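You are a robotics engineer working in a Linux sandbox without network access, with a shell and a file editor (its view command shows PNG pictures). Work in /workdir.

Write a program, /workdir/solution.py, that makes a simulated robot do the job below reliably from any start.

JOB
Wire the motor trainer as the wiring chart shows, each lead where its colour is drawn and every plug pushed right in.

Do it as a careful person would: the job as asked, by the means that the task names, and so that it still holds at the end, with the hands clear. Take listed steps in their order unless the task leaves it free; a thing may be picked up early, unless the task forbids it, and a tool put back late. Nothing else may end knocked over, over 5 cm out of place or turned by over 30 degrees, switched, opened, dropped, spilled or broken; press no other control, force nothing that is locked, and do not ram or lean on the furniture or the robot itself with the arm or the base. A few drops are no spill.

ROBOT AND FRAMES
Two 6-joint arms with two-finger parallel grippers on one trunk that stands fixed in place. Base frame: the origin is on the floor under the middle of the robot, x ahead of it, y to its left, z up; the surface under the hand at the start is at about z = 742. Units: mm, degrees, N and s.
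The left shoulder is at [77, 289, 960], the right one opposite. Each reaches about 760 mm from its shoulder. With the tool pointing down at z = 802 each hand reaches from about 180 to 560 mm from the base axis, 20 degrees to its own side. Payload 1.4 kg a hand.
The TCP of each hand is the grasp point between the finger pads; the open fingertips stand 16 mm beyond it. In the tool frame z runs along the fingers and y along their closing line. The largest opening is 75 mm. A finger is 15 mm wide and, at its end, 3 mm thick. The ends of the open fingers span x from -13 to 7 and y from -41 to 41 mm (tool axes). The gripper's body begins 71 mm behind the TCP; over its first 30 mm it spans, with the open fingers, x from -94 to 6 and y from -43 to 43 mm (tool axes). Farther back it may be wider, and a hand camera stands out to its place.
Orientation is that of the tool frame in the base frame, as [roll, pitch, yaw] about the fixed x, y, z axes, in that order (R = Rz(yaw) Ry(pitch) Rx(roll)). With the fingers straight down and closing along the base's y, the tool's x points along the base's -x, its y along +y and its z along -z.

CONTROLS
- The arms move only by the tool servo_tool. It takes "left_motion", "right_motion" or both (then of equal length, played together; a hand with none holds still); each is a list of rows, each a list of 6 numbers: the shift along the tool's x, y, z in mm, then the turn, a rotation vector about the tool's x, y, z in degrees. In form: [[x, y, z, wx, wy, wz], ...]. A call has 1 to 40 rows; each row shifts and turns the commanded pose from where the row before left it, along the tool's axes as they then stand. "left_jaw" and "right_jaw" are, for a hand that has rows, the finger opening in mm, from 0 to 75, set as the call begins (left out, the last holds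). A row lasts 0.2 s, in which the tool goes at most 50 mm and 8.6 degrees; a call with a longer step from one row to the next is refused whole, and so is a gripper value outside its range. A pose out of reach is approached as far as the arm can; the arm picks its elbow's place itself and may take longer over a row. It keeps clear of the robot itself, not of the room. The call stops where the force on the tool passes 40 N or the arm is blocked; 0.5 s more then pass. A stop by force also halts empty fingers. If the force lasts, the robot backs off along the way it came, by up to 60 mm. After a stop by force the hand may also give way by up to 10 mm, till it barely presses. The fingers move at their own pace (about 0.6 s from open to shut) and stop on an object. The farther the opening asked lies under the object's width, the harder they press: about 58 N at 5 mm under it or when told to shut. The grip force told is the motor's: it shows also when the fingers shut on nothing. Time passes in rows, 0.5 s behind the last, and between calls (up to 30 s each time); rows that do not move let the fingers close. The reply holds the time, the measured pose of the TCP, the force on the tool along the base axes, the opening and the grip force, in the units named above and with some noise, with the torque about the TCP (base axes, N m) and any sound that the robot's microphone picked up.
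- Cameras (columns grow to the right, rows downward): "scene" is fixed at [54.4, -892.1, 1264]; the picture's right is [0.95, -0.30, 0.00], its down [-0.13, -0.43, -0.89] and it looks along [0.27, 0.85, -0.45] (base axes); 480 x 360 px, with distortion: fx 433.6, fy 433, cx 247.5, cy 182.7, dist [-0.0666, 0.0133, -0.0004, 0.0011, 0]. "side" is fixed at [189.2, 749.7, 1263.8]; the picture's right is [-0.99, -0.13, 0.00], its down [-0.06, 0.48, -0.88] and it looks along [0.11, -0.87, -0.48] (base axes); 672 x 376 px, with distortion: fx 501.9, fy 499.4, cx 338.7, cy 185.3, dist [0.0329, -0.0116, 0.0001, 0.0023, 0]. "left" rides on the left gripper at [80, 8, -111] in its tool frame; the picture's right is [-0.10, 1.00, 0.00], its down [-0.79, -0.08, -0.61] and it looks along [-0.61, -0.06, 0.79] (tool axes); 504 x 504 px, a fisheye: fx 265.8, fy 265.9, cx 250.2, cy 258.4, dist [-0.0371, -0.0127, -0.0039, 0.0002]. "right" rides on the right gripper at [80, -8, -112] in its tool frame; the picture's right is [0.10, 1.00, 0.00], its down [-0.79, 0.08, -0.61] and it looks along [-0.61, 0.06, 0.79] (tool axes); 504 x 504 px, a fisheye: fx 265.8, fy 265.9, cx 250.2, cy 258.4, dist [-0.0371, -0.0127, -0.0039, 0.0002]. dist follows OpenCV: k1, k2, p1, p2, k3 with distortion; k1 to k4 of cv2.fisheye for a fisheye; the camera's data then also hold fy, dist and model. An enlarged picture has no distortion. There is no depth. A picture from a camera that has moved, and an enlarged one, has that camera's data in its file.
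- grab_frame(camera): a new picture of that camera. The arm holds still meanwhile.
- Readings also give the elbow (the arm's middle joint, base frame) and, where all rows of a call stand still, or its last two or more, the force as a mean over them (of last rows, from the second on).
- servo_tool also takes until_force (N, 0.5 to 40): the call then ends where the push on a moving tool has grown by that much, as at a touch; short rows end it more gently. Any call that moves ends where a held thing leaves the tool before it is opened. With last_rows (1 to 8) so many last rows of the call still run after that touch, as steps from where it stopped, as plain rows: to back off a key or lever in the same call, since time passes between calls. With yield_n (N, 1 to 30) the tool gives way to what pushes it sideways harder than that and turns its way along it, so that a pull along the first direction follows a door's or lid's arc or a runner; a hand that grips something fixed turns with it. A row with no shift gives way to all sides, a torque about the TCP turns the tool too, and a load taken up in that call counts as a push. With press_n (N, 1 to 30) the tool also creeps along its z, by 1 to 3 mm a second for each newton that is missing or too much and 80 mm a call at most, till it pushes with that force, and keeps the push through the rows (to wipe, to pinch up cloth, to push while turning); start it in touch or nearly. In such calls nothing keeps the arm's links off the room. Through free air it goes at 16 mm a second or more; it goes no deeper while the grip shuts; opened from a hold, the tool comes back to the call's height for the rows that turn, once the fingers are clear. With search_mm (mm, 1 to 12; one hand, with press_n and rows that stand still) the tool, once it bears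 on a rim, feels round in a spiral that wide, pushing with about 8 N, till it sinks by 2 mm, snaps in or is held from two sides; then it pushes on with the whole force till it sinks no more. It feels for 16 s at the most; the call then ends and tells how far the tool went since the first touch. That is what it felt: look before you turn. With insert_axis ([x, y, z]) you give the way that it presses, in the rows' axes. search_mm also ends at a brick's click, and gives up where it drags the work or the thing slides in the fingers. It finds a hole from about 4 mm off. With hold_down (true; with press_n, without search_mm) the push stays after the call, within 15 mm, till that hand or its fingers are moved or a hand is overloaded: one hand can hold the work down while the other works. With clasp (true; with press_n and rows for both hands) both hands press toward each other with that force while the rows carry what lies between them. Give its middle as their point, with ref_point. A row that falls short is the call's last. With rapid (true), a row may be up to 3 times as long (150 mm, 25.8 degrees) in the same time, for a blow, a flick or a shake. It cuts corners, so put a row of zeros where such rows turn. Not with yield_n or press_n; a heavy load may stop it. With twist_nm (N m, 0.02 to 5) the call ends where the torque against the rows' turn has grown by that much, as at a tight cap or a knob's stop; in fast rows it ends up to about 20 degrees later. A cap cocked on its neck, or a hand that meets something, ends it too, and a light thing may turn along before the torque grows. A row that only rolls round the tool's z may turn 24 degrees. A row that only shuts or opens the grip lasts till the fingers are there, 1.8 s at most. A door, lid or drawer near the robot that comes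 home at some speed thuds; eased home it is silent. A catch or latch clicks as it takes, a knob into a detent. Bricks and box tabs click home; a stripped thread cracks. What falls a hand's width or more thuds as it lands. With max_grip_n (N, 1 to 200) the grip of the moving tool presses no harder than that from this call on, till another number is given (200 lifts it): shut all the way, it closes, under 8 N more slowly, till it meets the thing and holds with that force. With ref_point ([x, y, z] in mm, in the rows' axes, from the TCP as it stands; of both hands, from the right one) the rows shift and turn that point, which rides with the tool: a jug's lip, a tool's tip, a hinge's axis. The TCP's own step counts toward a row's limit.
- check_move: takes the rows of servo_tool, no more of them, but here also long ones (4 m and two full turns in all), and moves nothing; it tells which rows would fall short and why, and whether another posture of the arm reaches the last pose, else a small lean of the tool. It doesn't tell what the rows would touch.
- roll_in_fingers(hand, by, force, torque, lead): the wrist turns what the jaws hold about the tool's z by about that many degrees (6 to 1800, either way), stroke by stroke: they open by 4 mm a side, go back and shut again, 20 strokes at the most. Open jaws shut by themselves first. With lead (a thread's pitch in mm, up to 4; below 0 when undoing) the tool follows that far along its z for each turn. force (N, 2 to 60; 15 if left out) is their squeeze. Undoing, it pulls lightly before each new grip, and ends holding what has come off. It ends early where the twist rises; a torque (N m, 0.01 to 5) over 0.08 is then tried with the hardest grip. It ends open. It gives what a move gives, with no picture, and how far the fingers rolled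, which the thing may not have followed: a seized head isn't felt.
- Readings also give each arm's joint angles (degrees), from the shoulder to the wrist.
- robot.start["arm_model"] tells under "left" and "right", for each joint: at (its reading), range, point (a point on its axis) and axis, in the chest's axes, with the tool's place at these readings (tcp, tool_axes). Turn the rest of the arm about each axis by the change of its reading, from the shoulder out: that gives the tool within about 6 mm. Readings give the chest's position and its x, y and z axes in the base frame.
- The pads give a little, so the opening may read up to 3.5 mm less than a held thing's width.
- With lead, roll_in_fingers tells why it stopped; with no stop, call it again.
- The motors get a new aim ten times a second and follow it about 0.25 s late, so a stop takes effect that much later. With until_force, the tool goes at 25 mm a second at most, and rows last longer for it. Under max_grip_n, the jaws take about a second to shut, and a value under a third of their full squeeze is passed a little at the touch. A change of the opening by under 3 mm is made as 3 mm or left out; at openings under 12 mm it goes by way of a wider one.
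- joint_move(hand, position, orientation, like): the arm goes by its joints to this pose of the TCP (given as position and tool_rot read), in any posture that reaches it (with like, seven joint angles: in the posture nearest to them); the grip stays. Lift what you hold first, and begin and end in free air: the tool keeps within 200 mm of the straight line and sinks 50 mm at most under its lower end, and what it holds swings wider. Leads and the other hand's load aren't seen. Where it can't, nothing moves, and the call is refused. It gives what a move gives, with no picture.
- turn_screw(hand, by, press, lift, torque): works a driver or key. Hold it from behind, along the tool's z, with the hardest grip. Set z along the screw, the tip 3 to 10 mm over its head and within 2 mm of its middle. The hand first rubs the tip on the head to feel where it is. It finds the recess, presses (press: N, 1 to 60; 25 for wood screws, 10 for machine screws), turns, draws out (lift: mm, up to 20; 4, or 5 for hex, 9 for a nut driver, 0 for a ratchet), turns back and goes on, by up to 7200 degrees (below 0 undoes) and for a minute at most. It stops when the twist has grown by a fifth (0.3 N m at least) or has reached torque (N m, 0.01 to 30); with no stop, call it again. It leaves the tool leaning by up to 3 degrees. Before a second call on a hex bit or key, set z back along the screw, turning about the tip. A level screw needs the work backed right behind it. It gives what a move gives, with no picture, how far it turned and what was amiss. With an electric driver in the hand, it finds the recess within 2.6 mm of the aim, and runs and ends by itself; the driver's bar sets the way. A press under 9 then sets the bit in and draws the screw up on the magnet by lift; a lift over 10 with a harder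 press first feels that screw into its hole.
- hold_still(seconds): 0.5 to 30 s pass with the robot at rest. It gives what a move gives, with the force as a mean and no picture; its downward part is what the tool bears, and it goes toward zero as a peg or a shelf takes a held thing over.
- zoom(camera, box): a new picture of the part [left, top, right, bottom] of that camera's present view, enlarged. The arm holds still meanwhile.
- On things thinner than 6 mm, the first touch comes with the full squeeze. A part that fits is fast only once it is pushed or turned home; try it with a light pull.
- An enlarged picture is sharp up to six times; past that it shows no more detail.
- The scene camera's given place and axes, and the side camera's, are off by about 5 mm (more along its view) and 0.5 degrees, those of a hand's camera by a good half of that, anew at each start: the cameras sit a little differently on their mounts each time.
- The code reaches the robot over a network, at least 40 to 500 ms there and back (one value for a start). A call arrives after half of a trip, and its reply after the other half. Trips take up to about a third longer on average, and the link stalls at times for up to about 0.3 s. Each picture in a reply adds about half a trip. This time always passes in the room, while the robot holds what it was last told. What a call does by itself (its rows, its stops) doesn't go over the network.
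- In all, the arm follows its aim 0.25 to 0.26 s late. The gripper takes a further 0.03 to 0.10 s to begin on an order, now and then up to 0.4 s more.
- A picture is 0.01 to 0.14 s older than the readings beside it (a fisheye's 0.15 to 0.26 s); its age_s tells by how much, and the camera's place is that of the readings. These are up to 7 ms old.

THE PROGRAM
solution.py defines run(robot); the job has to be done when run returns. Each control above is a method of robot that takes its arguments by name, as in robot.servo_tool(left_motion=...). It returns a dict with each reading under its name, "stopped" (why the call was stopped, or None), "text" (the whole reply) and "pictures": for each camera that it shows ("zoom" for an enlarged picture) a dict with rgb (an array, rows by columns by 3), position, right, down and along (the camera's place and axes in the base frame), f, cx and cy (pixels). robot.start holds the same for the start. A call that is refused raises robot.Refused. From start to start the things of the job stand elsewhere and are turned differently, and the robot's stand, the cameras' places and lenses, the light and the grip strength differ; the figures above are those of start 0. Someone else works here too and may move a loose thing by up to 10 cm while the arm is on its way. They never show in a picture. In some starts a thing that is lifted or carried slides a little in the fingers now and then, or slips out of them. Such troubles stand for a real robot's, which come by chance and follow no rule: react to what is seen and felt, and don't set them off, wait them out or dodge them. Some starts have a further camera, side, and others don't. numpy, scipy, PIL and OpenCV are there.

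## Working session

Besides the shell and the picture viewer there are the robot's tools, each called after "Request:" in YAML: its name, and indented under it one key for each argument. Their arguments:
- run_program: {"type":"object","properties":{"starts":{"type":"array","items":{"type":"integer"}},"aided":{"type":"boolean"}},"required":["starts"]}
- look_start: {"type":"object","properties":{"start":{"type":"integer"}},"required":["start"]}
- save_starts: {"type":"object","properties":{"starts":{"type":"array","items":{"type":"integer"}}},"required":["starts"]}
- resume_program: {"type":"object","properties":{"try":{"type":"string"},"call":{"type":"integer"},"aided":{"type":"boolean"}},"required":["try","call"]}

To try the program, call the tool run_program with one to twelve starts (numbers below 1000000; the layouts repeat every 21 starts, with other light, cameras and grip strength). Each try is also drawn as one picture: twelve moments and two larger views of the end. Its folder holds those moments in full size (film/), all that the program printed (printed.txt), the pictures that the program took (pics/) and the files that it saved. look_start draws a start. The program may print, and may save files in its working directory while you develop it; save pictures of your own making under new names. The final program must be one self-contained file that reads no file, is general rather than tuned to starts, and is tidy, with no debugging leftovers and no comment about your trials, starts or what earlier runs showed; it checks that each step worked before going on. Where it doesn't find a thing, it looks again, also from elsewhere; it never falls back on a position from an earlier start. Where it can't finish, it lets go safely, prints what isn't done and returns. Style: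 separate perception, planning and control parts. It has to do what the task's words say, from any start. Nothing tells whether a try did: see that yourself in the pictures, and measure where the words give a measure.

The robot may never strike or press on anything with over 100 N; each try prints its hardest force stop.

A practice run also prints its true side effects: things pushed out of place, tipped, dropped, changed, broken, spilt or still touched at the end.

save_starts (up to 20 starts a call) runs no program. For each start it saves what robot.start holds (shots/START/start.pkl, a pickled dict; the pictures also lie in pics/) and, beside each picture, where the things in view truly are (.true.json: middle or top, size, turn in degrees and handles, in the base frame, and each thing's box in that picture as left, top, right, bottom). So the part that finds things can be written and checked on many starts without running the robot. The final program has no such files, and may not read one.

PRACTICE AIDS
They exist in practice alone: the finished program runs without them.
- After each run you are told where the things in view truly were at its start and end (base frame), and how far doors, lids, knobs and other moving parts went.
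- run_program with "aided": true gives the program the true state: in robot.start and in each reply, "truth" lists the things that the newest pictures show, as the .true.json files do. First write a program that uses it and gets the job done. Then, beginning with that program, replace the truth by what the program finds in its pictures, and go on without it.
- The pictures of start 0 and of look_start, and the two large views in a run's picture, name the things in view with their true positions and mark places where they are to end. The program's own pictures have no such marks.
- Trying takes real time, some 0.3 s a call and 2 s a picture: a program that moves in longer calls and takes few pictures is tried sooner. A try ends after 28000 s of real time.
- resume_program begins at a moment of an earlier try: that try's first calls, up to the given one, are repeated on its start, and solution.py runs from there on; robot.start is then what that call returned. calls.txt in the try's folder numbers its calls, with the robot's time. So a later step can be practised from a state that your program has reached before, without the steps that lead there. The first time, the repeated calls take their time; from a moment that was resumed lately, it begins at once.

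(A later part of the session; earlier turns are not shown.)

```bash
cd /workdir; ls; ls runs; wc -l dev/*.py; cat dev/base.py dev/kin.py
```

```text
dev
mont.py
pics
runs
shots
solution.py
start0
v
002_start20
003_start0
004_start0
005_start0
006_start0
007_start0
008_start0
009_start0
010_start0
011_start0
   57 dev/base.py
   60 dev/ctl.py
   30 dev/ins.py
   48 dev/kin.py
   65 dev/panel.py
   42 dev/plug.py
   11 dev/t1.py
   24 dev/t2.py
   29 dev/t3.py
   11 dev/t4.py
   12 dev/t5.py
   10 dev/t6.py
  399 total
import numpy as np, cv2, json, pickle, os
from scipy.spatial.transform import Rotation as Rot
from scipy.optimize import least_squares
from PIL import Image
np.set_printoptions(precision=2,suppress=True,linewidth=170)
def unit(v): v=np.asarray(v,float); return v/np.linalg.norm(v,axis=-1,keepdims=True)
def rotv(v): return Rot.from_rotvec(v,degrees=True).as_matrix()
def vrot(R): return Rot.from_matrix(R).as_rotvec(degrees=True)
def pose(R,p):
    T=np.eye(4);T[:3,:3]=R;T[:3,3]=p;return T
def inv(T): return pose(T[:3,:3].T,-T[:3,:3].T@T[:3,3])
def app(T,P): return np.asarray(P,float)@T[:3,:3].T+T[:3,3]
def ortho(R):
    u,s,v=np.linalg.svd(R);return u@v
class Pic:
    def __init__(s,d):
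        s.d=d; s.rgb=np.asarray(d['rgb']); s.T=pose(ortho(np.array([d['right'],d['down'],d['along']]).T),d['position'])
        s.f=np.array([d['f'],d.get('fy',d['f'])]); s.c=np.array([d['cx'],d['cy']])-.5; s.model=d.get('model'); s.dist=np.array(d.get('dist',[0]*5),float)
    def px(s,P):
        P=np.asarray(P,float)
        if s.model=='fisheye':
            r=np.hypot(P[...,0],P[...,1])+1e-12; t=np.arctan2(r,P[...,2]); k=s.dist; t2=t*t
            u=P[...,:2]*(t*(1+t2*(k[0]+t2*(k[1]+t2*(k[2]+t2*k[3]))))/r)[...,None]
        else:
            u=P[...,:2]/np.maximum(P[...,2:],1e-6)
            if s.model:
                k1,k2,p1,p2,k3=s.dist; x,y=u[...,0],u[...,1]; r2=np.minimum(x*x+y*y,2); g=1+r2*(k1+r2*(k2+r2*k3))
                u=np.stack([x*g+2*p1*x*y+p2*(r2+2*x*x),y*g+p1*(r2+2*y*y)+2*p2*x*y],-1)
        return u*s.f+s.c
    def ray(s,uv):
        uv=np.asarray(uv,float); u=(uv-s.c)/s.f
        if s.model=='fisheye':
            r=np.linalg.norm(u,axis=-1)+1e-12; t=r.copy(); k=s.dist
            for _ in range(12):
                t2=t*t; t=np.minimum(r/(1+t2*(k[0]+t2*(k[1]+t2*(k[2]+t2*k[3])))),1.45)
            return np.concatenate([u*(np.sin(t)/r)[...,None],np.cos(t)[...,None]],-1)
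        x=u.copy()
        if s.model:
            for _ in range(10): x=x+u-(s.px(np.concatenate([x,np.ones_like(x[...,:1])],-1))-s.c)/s.f
        return unit(np.concatenate([x,np.ones_like(x[...,:1])],-1))
    def proj(s,P,T=None): return s.px(app(inv(s.T if T is None else T),P))
    def hit(s,uv,z,T=None):
        T=s.T if T is None else T
        d=s.ray(uv)@T[:3,:3].T; return T[:3,3]+d*((z-T[2,3])/d[...,2])[...,None]
    def rect(s,o,ex,ey,n,m,T=None):
        j,i=np.meshgrid(np.arange(n),np.arange(m)); P=np.asarray(o,float)+j[...,None]*np.asarray(ex,float)+i[...,None]*np.asarray(ey,float)
        uv=s.proj(P,T).astype(np.float32); return cv2.remap(s.rgb,uv[...,0],uv[...,1],cv2.INTER_CUBIC)
def load(path):
    d=json.load(open(path[:-4]+'.json')); d['rgb']=np.array(Image.open(path).convert('RGB')); return Pic(d)
def mont(ims,out,cols,scale=1.0):
    ims=[Image.open(f).convert('RGB') if isinstance(f,str) else Image.fromarray(f) for f in ims]
    ims=[i.resize((int(i.width*scale),int(i.height*scale)),Image.LANCZOS) for i in ims]
    w=max(i.width for i in ims);h=max(i.height for i in ims); rows=(len(ims)+cols-1)//cols
    M=Image.new('RGB',(w*cols,h*rows))
    for k,i in enumerate(ims): M.paste(i,((k%cols)*w,(k//cols)*h))
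    M.save(out)
def tcp(r,h): return pose(Rot.from_euler('xyz',r[h+'_tool_rot'],degrees=True).as_matrix(),r[h+'_position'])
from base import *
SIDE={'left':1,'right':-1}
L1,L2,OFF,L3=264.0,252.2,13.77,73.8
WT=np.array([44.,0,166.4])
LO=np.array([-148,-88,2,-88,2,-118.]);HI=np.array([173,118,175,88,178,118.])
def Rz(a):
    c,s=np.cos(np.radians(a)),np.sin(np.radians(a));return np.array([[c,-s,0],[s,c,0],[0,0,1]])
def Ry(a):
    c,s=np.cos(np.radians(a)),np.sin(np.radians(a));return np.array([[c,0,s],[0,1,0],[-s,0,c]])
def Rx(a):
    c,s=np.cos(np.radians(a)),np.sin(np.radians(a));return np.array([[1,0,0],[0,c,-s],[0,s,c]])
def fk(h,q,full=False):
    s=SIDE[h]; R=Rz(-s*q[0]); p=np.array([60.,300*s,960.]); pts=[p]; ax=[np.array([0,0,-s])]
    p=p+R[:,0]*20; pts.append(p); ax.append(R[:,1])
    p=p+(R@Ry(q[1]))[:,2]*L1; pts.append(p); ax.append(R[:,1])
    p=p+(R@Ry(q[1]+q[2]-OFF))[:,2]*L2; pts.append(p); ax.append(R[:,1])
    R=R@Ry(q[1]+q[2]+q[3]); p=p+R[:,2]*L3; pts.append(p); ax.append(-s*R[:,0])
    R=R@Rx(-s*(q[4]-90)); pts.append(p); ax.append(-s*R[:,2]); R=R@Rz(-s*q[5])
    T=pose(R,p+R@WT)
    return (T,np.array(pts),np.array(ax)) if full else T
def ik(h,T):
    s=SIDE[h]; R=T[:3,:3]; W=T[:3,3]-R@WT-[60,300*s,960]
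    a=np.degrees(np.arctan2(W[1],W[0])); M=Rz(a).T@R; z=M[:,2]
    phi=np.degrees(np.arctan2(z[0],z[2]))%360; e=np.degrees(np.arcsin(np.clip(-z[1],-1,1)))
    N=(Ry(phi)@Rx(e)).T@M; g=np.degrees(np.arctan2(N[1,0],N[0,0]))
    r=np.hypot(W[0],W[1])-20-L3*np.sin(np.radians(phi)); zz=W[2]-L3*np.cos(np.radians(phi)); D=np.hypot(r,zz)
    c=(D*D-L1*L1-L2*L2)/(2*L1*L2)
    if abs(c)>1: return None
    el=np.degrees(np.arccos(c)); b=np.degrees(np.arctan2(r,zz)-np.arctan2(L2*np.sin(np.radians(el)),L1+L2*c))
    return np.array([-s*a,b,el+OFF,phi-b-el-OFF,90-s*e,-s*g])
def margin(h,T):
    q=ik(h,T)
    if q is None: return -99
    return min((q-LO).min(),(HI-q).min(),q[2]-OFF-12)
def joints(r,h): return np.delete(np.array(r[h+'_joint angles'],float),2)
def tool(p,az,tilt=0,side=0):
    "az: azimuth of the body side (-x); tilt: fingers lean toward it"
    return pose(Rz(az)@Ry(180-tilt)@Rx(side),p)
def rows(A,B,mm=25,deg=5,n=None):
    w=vrot(A[:3,:3].T@B[:3,:3]); d=B[:3,3]-A[:3,3]
    n=n or int(max(1,np.ceil(np.linalg.norm(d)/mm),np.ceil(np.linalg.norm(w)/deg)))
    return [[*map(float,(A[:3,:3]@rotv(w*k/n)).T@d/n),*map(float,w/n)] for k in range(n)]
if __name__=='__main__':
    for s in range(3):
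        d=pickle.load(open(f'../shots/{s}/start.pkl','rb'))
        for h in SIDE:
            m=d['arm_model'][h]; q=np.delete(m['at'],2); T=fk(h,q)
            print(T[:3,3]-[0,0,960]-m['tcp'],vrot(T[:3,:3].T@np.array(m['tool_axes']).T),ik(h,T)-q, T[:3,3]-d[h+'_position'])
```

```bash
cd /workdir; cat dev/panel.py dev/ctl.py
```

```text
from kin import *
SOCK=np.array([[-119,34],[-79,34],[-119,-58],[-79,-58],[-23,46],[23,46],[-23,2],[23,2],[-23,-58],[23,-58],[79,-58],[119,-58.]])
FR=np.array([[-138.82,-59.16,1.18,90.82],[-138.82,-59.16,-91.78,-6.19],[-45.82,47.82,-90.78,90.82],[60.19,137.82,-90.78,90.82]])
RD=9.0
def marks(S=SOCK,F=FR,rd=RD):
    P=[];N=[];K=[];I=[]
    for i,s in enumerate(S):
        for a in np.arange(0,360,18):
            n=np.array([np.cos(np.radians(a)),np.sin(np.radians(a))]);P.append(s+rd*n);N.append(n);K.append(0);I.append(i)
    for i,(x0,x1,y0,y1) in enumerate(F):
        for j,x in enumerate((x0,x1)):
            for y in np.linspace(y0+4,y1-4,(44 if i>1 else 22)): P.append([x,y]);N.append([1,0]);K.append(1);I.append(12+4*i+j)
        for j,y in enumerate((y0,y1)):
            for x in np.linspace(x0+4,x1-4,20): P.append([x,y]);N.append([0,1]);K.append(1);I.append(14+4*i+j)
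    z=np.zeros((len(P),1))
    return np.hstack([P,z]),np.hstack([N,z]),np.array(K),np.array(I)
MP,MN,MK,MI=marks()
def samp(g,uv): return cv2.remap(g,uv[...,0].astype(np.float32),uv[...,1].astype(np.float32),cv2.INTER_LINEAR,borderValue=np.nan)
def grey(p): return p.rgb[...,1:].astype(np.float32).mean(-1)
def coarse(p,T,half=330,yaws=range(-30,31,3)):
    "T: camera in a frame whose z=0 is the panel plane; returns camera in panel frame"
    s=2.; n=int(2*half/s); j,i=np.meshgrid(np.arange(n),np.arange(n))
    g=samp(grey(p),p.proj(np.stack([j*s-half,i*s-half,0*j],-1),T)); g=np.nan_to_num(g,nan=0)
    bg=cv2.morphologyEx(g,cv2.MORPH_CLOSE,cv2.getStructuringElement(cv2.MORPH_ELLIPSE,(15,15)))
    d=np.clip((bg-g)/(bg+20),0,.35); d=cv2.GaussianBlur(d,(0,0),2.)
    best=(-1,)
    for sc in (.88,.94,1,1.06,1.12):
      for y in yaws:
        t=np.zeros((150,190),np.float32)
        for q in SOCK@Rz(y)[:2,:2].T*sc: cv2.circle(t,tuple(np.int32((q/s+[95,75])*16)),int(RD/s*16),1,-1,8,4)
        t=cv2.GaussianBlur(t,(0,0),2.5); t=t-cv2.GaussianBlur(t,(0,0),7)
        r=cv2.matchTemplate(d,t,cv2.TM_CCORR)/np.linalg.norm(t); _,m,_,l=cv2.minMaxLoc(r)
        if m>best[0]: best=(m,y,sc,(np.array(l)+[95,75])*s-half)
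    m,y,sc,c=best; Q=SOCK@Rz(y)[:2,:2].T*sc+c
    b=cv2.GaussianBlur(d,(0,0),1.5); ob=[]
    for q in Q:
        u=np.int32((q+half)/s); w=b[u[1]-4:u[1]+5,u[0]-4:u[0]+5]; k=np.unravel_index(w.argmax(),w.shape); ob.append((u+[k[1]-4,k[0]-4])*s-half)
    uv=p.proj(np.c_[ob,np.zeros(12)],T); C=inv(pose(Rz(y),[*c,0]))@T
    f=lambda x:np.r_[(p.proj(np.c_[SOCK,np.zeros(12)],C@pose(rotv(x[:3]),x[3:]))-uv).ravel(),x[:3]/5]
    x=least_squares(f,np.zeros(6),loss='cauchy',f_scale=1.5).x
    return C@pose(rotv(x[:3]),x[3:]),m
def edges(p,C,R):
    st=0.2; t=np.arange(-R-2,R+2.01,st); tan=np.cross([0,0,1],MN); g=grey(p)
    pr=np.mean([samp(g,p.proj((MP+o*tan)[:,None]+t[:,None]*MN[:,None],C)) for o in (-.5,0,.5)],0)
    mmpx=1/np.linalg.norm(p.proj(MP+MN*.5,C)-p.proj(MP-MN*.5,C),axis=1)
    ok=np.isfinite(pr).all(1); pr=cv2.GaussianBlur(np.nan_to_num(pr),(9,1),1.5)
    k=7; m=10; c=pr[:,m:-m]; a=pr[:,m-k:-m-k]; b=pr[:,m+k:-m+k]
    ridge=((a+b)/2-c-np.abs(a-b)/2)/(b+20); step=(pr[:,m+2:-m+2]-pr[:,m-2:-m-2])/(b+20)
    sm=((a+b)/2-c)/(b+20)
    r=np.where(MK[:,None]==1,ridge,step); j=np.minimum(r,.25).__add__(r*.01).argmax(1); i=np.arange(len(j))
    ok&=(j>0)&(j<r.shape[1]-1)&(r[i,j]>.03)&(app(inv(C),MP)[:,2]>20); j=np.clip(j,1,r.shape[1]-2)
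    r=np.where(MK[:,None]==1,-c,pr[:,m+2:-m+2]-pr[:,m-2:-m-2])
    for _ in range(2): j=np.clip(j+np.stack([r[i,j-1],r[i,j],r[i,j+1]]).argmax(0)-1,1,r.shape[1]-2)
    o=t[m:-m][j]+st*np.clip(.5*(r[i,j-1]-r[i,j+1])/(r[i,j-1]-2*r[i,j]+r[i,j+1]-1e-9),-1,1)
    Q=MP+o[:,None]*MN
    return ok,unit(app(inv(C),Q)),mmpx
def resid(C,rays,P,N):
    d=rays@C[:3,:3].T; return ((C[:3,3]-d*(C[2,3]/d[:,2:])-P)*N).sum(1)
def fine(p,C,Rs=(4,2.5,1.5,1.2)):
    for R in Rs:
        ok,rays,mm=edges(p,C,R); w=1/np.maximum(mm[ok],.3)
        f=lambda x:np.r_[resid(C@pose(rotv(x[:3]),x[3:]),rays[ok],MP[ok],MN[ok])*w,x*.01]
        s=least_squares(f,np.zeros(6),loss='cauchy',f_scale=.25*R); C=C@pose(rotv(s.x[:3]),s.x[3:])
    e=s.fun[:-6]; idx=np.where(ok)[0][np.abs(e)<.8]
    return C,idx,rays[idx],mm[idx],np.median(np.abs(e))
from panel import *
PZ=792.; TZ=742.
def twist(D): return np.r_[D[:3,3],vrot(D[:3,:3])]
def untw(x): return pose(rotv(x[3:]),x[:3])
NP=22
MEAN=np.r_[np.zeros(6),.06,.05,.6,.8,np.zeros(12)]
SIG=np.r_[[2]*6,.05,.1,.3,.4,[4]*3,[.7]*3,[4]*3,[.7]*3]
def bent(h,T,y):
    q=ik(h,T); F,P,A=fk(h,q,True)
    ms=np.array([(P[1]+P[2])/2,(P[2]+P[3])/2,P[4],P[4]+F[:3,2]*70]); mw=np.array([1.3,1,.7,.9])*.00981
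    dq=y[:6].copy()
    for j in range(1,5): k=min(j-1,3); dq[j]+=y[5+j]*(np.cross(mw[k:]@(ms[k:]-P[j]),[0,0,-1])@A[j])
    S=pose(np.eye(3),P[0])
    return S@untw(y[16:22])@inv(S)@fk(h,q+dq)@untw(y[10:16])
class World:
    def __init__(s,start):
        s.X={h:inv(tcp(start,h))@Pic(start['pictures'][h]).T for h in SIDE}
        s.x=np.r_[MEAN,MEAN,420,0,0]; s.P=np.diag(np.r_[SIG,SIG,200,200,20]**2)
    def y(s,h,x=None): x=s.x if x is None else x; return x[:NP] if h=='left' else x[NP:2*NP]
    def W(s,x=None): x=s.x if x is None else x; return pose(Rz(x[-1]-90),[x[-3],x[-2],PZ])
    def true(s,h,T): return bent(h,T,s.y(h))
    def cam(s,h,p): return s.true(h,p.T@inv(s.X[h]))@s.X[h]
    def read(s,h,T):
        R=T
        for _ in range(4): R=R@inv(s.true(h,R))@T
        return R
    def update(s,h,p,C):
        T=p.T@inv(s.X[h]); O=C@inv(s.X[h]); g=lambda x:twist(inv(s.W(x)@O)@bent(h,T,s.y(h,x)))
        N=np.diag([.5]*3+[.15]*3)**2; x=s.x.copy(); e0=g(x)
        for _ in range(3):
            r=g(x); H=np.array([(g(x+d)-r)/.01 for d in np.eye(len(x))*.01]).T
            K=s.P@H.T@np.linalg.inv(H@s.P@H.T+N); x=s.x+K@(-r-H@(s.x-x))
        s.x=x; s.P=s.P-K@H@s.P; return e0
class Bot:
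    def __init__(s,robot,w=None):
        s.rb=robot; s.r=robot.start; s.w=w or World(robot.start); s.cmd={h:tcp(s.r,h) for h in SIDE}; s.f=open('log.txt','w'); s.truth=s.r.get('truth'); s.ims=[]
    def log(s,*a): print(*a,file=s.f,flush=True)
    def servo(s,h,R,**k):
        s.r=r=s.rb.servo_tool(**{h+'_motion':R},**k)
        for x in R: s.cmd[h]=s.cmd[h]@untw(np.array(x,float))
        if r['stopped']: s.log('STOP',r['stopped'])
        return r
    def at(s,h): return s.w.true(h,tcp(s.r,h))
    def go(s,h,T,mm=25,deg=5,fix=0,**k):
        R=s.w.read(h,T); L=rows(s.cmd[h],R,mm,deg)
        while L: s.servo(h,L[:40],**k); L=L[40:]
        for _ in range(fix): s.servo(h,rows(s.cmd[h],pose(s.cmd[h][:3,:3],s.cmd[h][:3,3]+.7*(R[:3,3]-tcp(s.r,h)[:3,3]))))
        return s.r
    def jaw(s,h,g,n=3,**k): return s.servo(h,[[0]*6]*n,**{h+'_jaw':g},**k)
    def grab(s,c):
        r=s.rb.grab_frame(camera=c); s.truth=r.get('truth'); return Pic(r['pictures'][c])
    def zoom(s,c,uv,w,v=None):
        v=v or w; r=s.rb.zoom(camera=c,box=[int(uv[0]-w),int(uv[1]-v),int(uv[0]+w),int(uv[1]+v)]); return Pic(r['pictures']['zoom'])
    def fix(s,h,first=False):
        p=s.grab(h); C=inv(s.w.W())@s.w.cam(h,p)
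        if first: C,m=coarse(p,C,yaws=range(-21,22,3))
        C,idx,_,_,e=fine(p,C,(6,4,2.5,1.5,1.2))
        if len(idx)>120 and e<.3: s.log('fix',h,len(idx),round(e,2),s.w.update(h,p,C),s.w.x[-3:])
        else: s.log('nofix',h,len(idx),e)
        return p,C
```

```bash
cd /workdir; cat dev/plug.py dev/ins.py; cat solution.py; cat mont.py
```

```text
from ctl import *
BODY=np.array([(16,5.2),(16.8,6),(45.2,6),(46,5.2)]); PIN=np.array([(0,1.2),(.8,2),(16,2)])
def outline(p,tip,a,prof,step):
    "tip, a (towards the tip) in the camera frame -> points, normals (pixels)"
    u=unit(np.cross(a,tip)); v=np.cross(a,u); t=np.linspace(0,2*np.pi,48,endpoint=False)
    ring=np.cos(t)[:,None]*u+np.sin(t)[:,None]*v
    P=tip-prof[:,0,None,None]*a+prof[:,1,None,None]*ring
    P=P.reshape(-1,3); uv=p.px(P); k=cv2.convexHull(uv.astype(np.float32),returnPoints=False)[:,0]
    loc=np.stack([np.repeat(prof[:,0],48),(prof[:,1,None]*np.cos(t)).ravel(),(prof[:,1,None]*np.sin(t)).ravel()],1)
    k=np.r_[k,k[0]]; L=np.r_[0,np.cumsum(np.linalg.norm(np.diff(uv[k],axis=0),axis=1))]; s=np.arange(0,L[-1],step)
    q=np.stack([np.interp(s,L,loc[k,i]) for i in range(3)],1); j=np.searchsorted(L,s,'right')-1
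    e=unit(uv[k[j+1]]-uv[k[j]]); n=np.stack([e[:,1],-e[:,0]],1)
    return q,n,uv[k]
def place(q,tip,a):
    u=unit(np.cross(a,tip)); v=np.cross(a,u); return tip-q[:,:1]*a+q[:,1:2]*u+q[:,2:]*v
def fit(p,par,x,sig,Rs=(12,8,5,3,3),smax=37,draw=None):
    im=cv2.GaussianBlur(p.rgb.astype(np.float32),(0,0),1); x0=x.copy()
    for R in Rs:
        tip,a=par(x); q,n,hull=outline(p,tip,a,BODY,4); q2,n2,_=outline(p,tip,a,PIN,2)
        k=q[:,0]<smax; k2=np.array([cv2.pointPolygonTest(hull.astype(np.float32),tuple(map(float,u)),True)<-4 for u in p.px(place(q2,tip,a))])
        q=np.r_[q[k],q2[k2]]; n=np.r_[n[k],n2[k2]]; uv=p.px(place(q,tip,a)); t=np.arange(-R-1,R+1.1,.5)
        pr=samp(im,uv[:,None]+t[:,None]*n[:,None]); g=np.linalg.norm(pr[:,2:]-pr[:,:-2],axis=2); g=np.nan_to_num(g)
        j=np.clip((g*np.exp(-.5*(t[1:-1]/R)**2)).argmax(1),1,g.shape[1]-2); i=np.arange(len(j))
        o=t[1:-1][j]+.5*np.clip(.5*(g[i,j-1]-g[i,j+1])/(g[i,j-1]-2*g[i,j]+g[i,j+1]-1e-9),-1,1); w=np.clip(g[i,j]/10,0,1); ob=uv+o[:,None]*n
        f=lambda x:np.r_[((p.px(place(q,*par(x)))-ob)*n).sum(1)*w,(x-x0)/sig]
        s=least_squares(f,x,loss='cauchy',f_scale=R/5); x=s.x
    if draw is not None:
        for u in p.px(place(q,*par(x))): cv2.circle(draw,tuple(np.int32(u*16)),12,(0,255,0),-1,8,4)
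    return x,np.median(np.abs(s.fun[:-len(x)]))
def inhand(X):
    Xi=inv(X)
    def par(x):
        a=Ry(x[3])@Rx(x[4])[:,2]; return app(Xi,x[:3]),Xi[:3,:3]@a
    return par
if __name__=='__main__':
    w,cmd,out=pickle.load(open('../runs/009_start0/w.pkl','rb')); ims=[]
    for p,C,z in out:
        im=z.rgb.copy(); X=w.X['left']
        ray=X[:3,:3]@z.ray([207,218]); tip=X[:3,3]+ray*178
        x,e=fit(z,inhand(X),np.r_[tip,12,0],np.array([20,20,20,20,5]),draw=im); ims.append(im)
        T=C@inv(X); print(x,e,app(T,x[:3]),T[:3,:3]@Ry(x[3])@Rx(x[4])[:,2])
    mont(ims,'../v/a.png',3)
from plug import *
class S: start={'left_position':[0,0,0],'right_position':[0,0,0],'left_tool_rot':[0,0,0],'right_tool_rot':[0,0,0]}
class Ins(Bot):
    def __init__(b,robot,path):
        w,cmd,_=pickle.load(open(path,'rb')); Bot.__init__(b,S,w); b.rb=robot; b.cmd=cmd; b.h='left'; b.jaw('left',0,1); b.x=np.array([11.2,-4.3,50.2,8.5,.6])
    def meas(b,tag,hole,refit=True):
        h=b.h; X=b.w.X[h]; p=b.grab(h); C=inv(b.w.W())@b.w.cam(h,p); C,*_=fine(p,C,(6,4,2.5,1.5,1.2))
        z=b.zoom(h,[250,200],48); C=C@inv(p.T)@z.T; im=z.rgb.copy()
        x,e=fit(z,inhand(X),b.x,np.array([20,20,20,20,5]) if refit else np.array([2,2,2,1,1]),draw=im)
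        if refit: b.x=x
        T=C@inv(X); tip=app(T,x[:3])-[*hole,0]; a=T[:3,:3]@Ry(x[3])@Rx(x[4])[:,2]; b.ims.append(im[100:440,80:340])
        t=[t for t in (b.truth or []) if t['name']=='red plug' and t['centre'][2]>770]
        b.log(tag,'tip',tip,'lean',np.degrees(a[:2]),'x',x,'F',b.r.get(h+'_mean force',b.r[h+'_force']),'defl',twist(inv(b.cmd[h])@tcp(b.r,h)),[(q['centre'][2],q.get('tilt')) for q in t]); return tip,a
    def shift(b,d,rot=(0,0,0),n=None,**k):
        h=b.h; T=b.cmd[h]; Wr=b.w.W()[:3,:3]; M=tcp(b.r,h)[:3,:3]@b.at(h)[:3,:3].T@Wr; tp=app(T,b.x[:3])
        R=rotv(M@np.array(rot,float)); N=pose(R@T[:3,:3],tp+M@np.array(d,float)+R@(T[:3,3]-tp))
        return b.servo(h,rows(T,N,5,3,n)+[[0]*6]*2,**k)
    def align(b,hole,off=(0,0),z=3):
        for k in range(4):
            tip,a=b.meas('al',hole); e=np.array([*off,z])-tip; r=np.degrees(np.cross(a,[0,0,-1]))
            if k and np.linalg.norm(e[:2])<.4: break
            if k<3: b.shift(e*(1 if k==0 else .8),r if k<2 else (0,0,0))
    def jac(b,q,pt):
        T,P,A=fk(b.h,q,True); return np.r_[np.cross(A,app(T,pt)-P).T/1000,A.T]
    def torques(b):
        h=b.h; q=ik(h,tcp(b.r,h)); tau=-b.jac(q,[0,0,0]).T@np.r_[b.r.get(h+'_mean force',b.r[h+'_force']),b.r[h+'_moment']]; dq=np.radians(ik(h,b.cmd[h])-q)
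        b.log('     tau',tau,'dq',np.degrees(dq),'K',(tau/dq).round())
    def push(b,T,F,K=np.array([80,80,80,10,10,10.])):
        h=b.h; q=ik(h,T); M=T[:3,:3]@b.w.true(h,T)[:3,:3].T
        N=fk(h,q+np.degrees(b.jac(q,b.x[:3]).T@np.r_[M@[0,0,-F],0,0,0]/K)); return b.servo(h,rows(b.cmd[h],N,5,2)+[[0]*6]*3)
import sys; sys.path.insert(0,'/workdir/dev')
from ins import *
def run(robot):
    b=Ins(robot,'/workdir/runs/009_start0/w.pkl'); hole=SOCK[2]; h='left'
    b.align(hole); tip,a=b.meas('a',hole,False)
    T=tcp(b.r,h); M=T[:3,:3]@b.at(h)[:3,:3].T@b.w.W()[:3,:3]; T0=pose(T[:3,:3],T[:3,3]-M@tip)
    for z,F in ((0,3),(-5,5),(-10,8),(-14,12),(-16,16),(-16,20),(-16,25),(-16,30),(-16,35),(-16,0),(-16,-4),(-16,0)):
        r=b.push(pose(T0[:3,:3],T0[:3,3]+M@[0,0,z]),F); b.meas('%d %d'%(z,F),hole,False); b.torques()
        b.log('   ',[(k,v) for k,v in r.items() if not k.startswith(('left','right','chest','text','truth','pict','clock'))])
    b.jaw(h,24); b.meas('open',hole,False)
    mont(b.ims,'a.png',9,.8)
import sys, numpy as np
from PIL import Image
def mont(files, out, cols, scale=1.0):
    ims=[Image.open(f).convert('RGB') if isinstance(f,str) else Image.fromarray(f) for f in files]
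    ims=[i.resize((int(i.width*scale),int(i.height*scale)),Image.LANCZOS) for i in ims]
    w=max(i.width for i in ims);h=max(i.height for i in ims)
    rows=(len(ims)+cols-1)//cols
    M=Image.new('RGB',(w*cols,h*rows))
    for k,i in enumerate(ims): M.paste(i,((k%cols)*w,(k//cols)*h))
    M.save(out)
if __name__=='__main__':
    mont(sys.argv[4:],sys.argv[1],int(sys.argv[2]),float(sys.argv[3]))
```

View /workdir/start0/pics/000_scene.png

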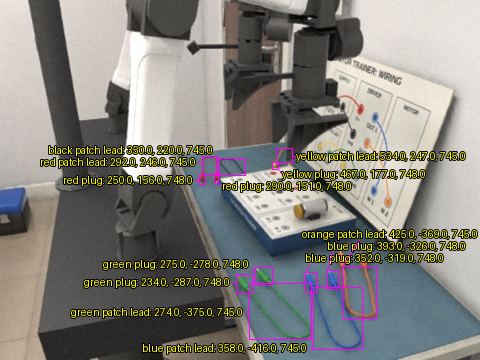

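```bash
cd /workdir; ls v shots/0 shots/0/pics; python3 mont.py v/a.png 4 0.75 $(for s in 0 5 9 10 12 18; do echo shots/$s/pics/000_left.png shots/$s/pics/000_right.png; done); cat shots/0/pics/000_left.true.json | head -c 3000
```

```text
shots/0:
pics
start.pkl

shots/0/pics:
000_left.json
000_left.png
000_left.true.json
000_right.json
000_right.png
000_right.true.json
000_scene.json
000_scene.png
000_scene.true.json
000_side.json
000_side.png
000_side.true.json

v:
a.png
b.png
{"time_s": 0.0, "things": [{"name": "red patch lead", "centre": [292.0, 246.0, 745.0], "corners": [[258.0, 180.0, 748.0], [296.0, 175.0, 748.0], [319.0, 298.0, 744.0], [289.0, 305.0, 744.0]], "top_z": 748.0, "box": [293, 96, 388, 145]}, {"name": "red plug", "centre": [250.0, 156.0, 748.0], "size": [12.0, 12.0, 54.0], "yaw": 162.0, "tilt": 90, "foot_top_z": [742.0, 754.0], "box": [255, 87, 298, 101]}, {"name": "red plug", "centre": [290.0, 151.0, 748.0], "size": [12.0, 12.0, 54.0], "yaw": 164.0, "tilt": 90, "foot_top_z": [742.0, 754.0], "box": [254, 116, 297, 129]}, {"name": "black patch lead", "centre": [350.0, 220.0, 745.0], "corners": [[334.0, 276.0, 744.0], [331.0, 151.0, 748.0], [370.0, 150.0, 748.0], [364.0, 272.0, 744.0]], "top_z": 748.0, "box": [280, 137, 372, 186]}, {"name": "black plug", "centre": [329.0, 126.0, 748.0], "size": [12.0, 12.0, 54.0], "yaw": -4.0, "tilt": 90, "foot_top_z": [742.0, 754.0], "box": [239, 147, 281, 158]}, {"name": "black plug", "centre": [371.0, 125.0, 748.0], "size": [12.0, 12.0, 54.0], "yaw": 2.0, "tilt": 90, "foot_top_z": [742.0, 754.0], "box": [242, 175, 282, 187]}, {"name": "yellow patch lead", "centre": [534.0, 247.0, 745.0], "corners": [[480.0, 198.0, 748.0], [516.0, 177.0, 748.0], [575.0, 286.0, 744.0], [552.0, 304.0, 744.0]], "top_z": 748.0, "box": [304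, 249, 369, 275]}, {"name": "yellow plug", "centre": [467.0, 177.0, 748.0], "size": [12.0, 12.0, 54.0], "yaw": -29.0, "tilt": 90, "foot_top_z": [742.0, 754.0], "box": [287, 230, 308, 242]}, {"name": "yellow plug", "centre": [503.0, 155.0, 748.0], "size": [12.0, 12.0, 54.0], "yaw": -29.0, "tilt": 90, "foot_top_z": [742.0, 754.0], "box": [275, 250, 304, 264]}, {"name": "green patch lead", "centre": [274.0, -375.0, 745.0], "corners": [[239.0, -312.0, 748.0], [270.0, -431.0, 744.0], [302.0, -427.0, 744.0], [280.0, -303.0, 748.0]], "top_z": 748.0, "box": [-9, 167, 25, 218]}, {"name": "green plug", "centre": [234.0, -287.0, 748.0], "size": [12.0, 12.0, 54.0], "yaw": -169.0, "tilt": 90, "foot_top_z": [742.0, 754.0], "box": [11, 157, 26, 175]}, {"name": "green plug", "centre": [275.0, -278.0, 748.0], "size": [12.0, 12.0, 54.0], "yaw": 13.0, "tilt": 90, "foot_top_z": [742.0, 754.0], "box": [19, 176, 34, 193]}, {"name": "blue patch lead", "centre": [358.0, -416.0, 745.0], "corners": [[336.0, -471.0, 744.0], [365.0, -473.0, 744.0], [389.0, -351.0, 748.0], [348.0, -344.0, 748.0]], "top_z": 748.0, "box": [-4, 221, 29, 246]}, {"name": "blue plug", "centre": [352.0, -319.0, 748.0], "size": [12.0, 12.0, 54.0], "yaw": -9.0, "tilt": 90, "foot_top_z": [742.0, 754.0], "box": [21, 220, 37, 229]}, {"name": "blue plug", "centre": [393.0, -326.0, 748.0], "size": [12.0, 12.0, 54.0], "yaw": 170.0, "tilt": 90, "foot_top_z": [742.0, 754.0], "box": [27, 239, 44, 246]}, {"name": "orange patch lead", "centre": [425.0, -369.0, 745.0], "corners": [[390.0, -411.0, 744.0], [420.0, -426.0, 744.0], [470.0, -313.0, 748.0], [431.0, -297.0, 748.0]], "top_z": 748.0, "box": [15, 241, 53, 272]}]}
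```

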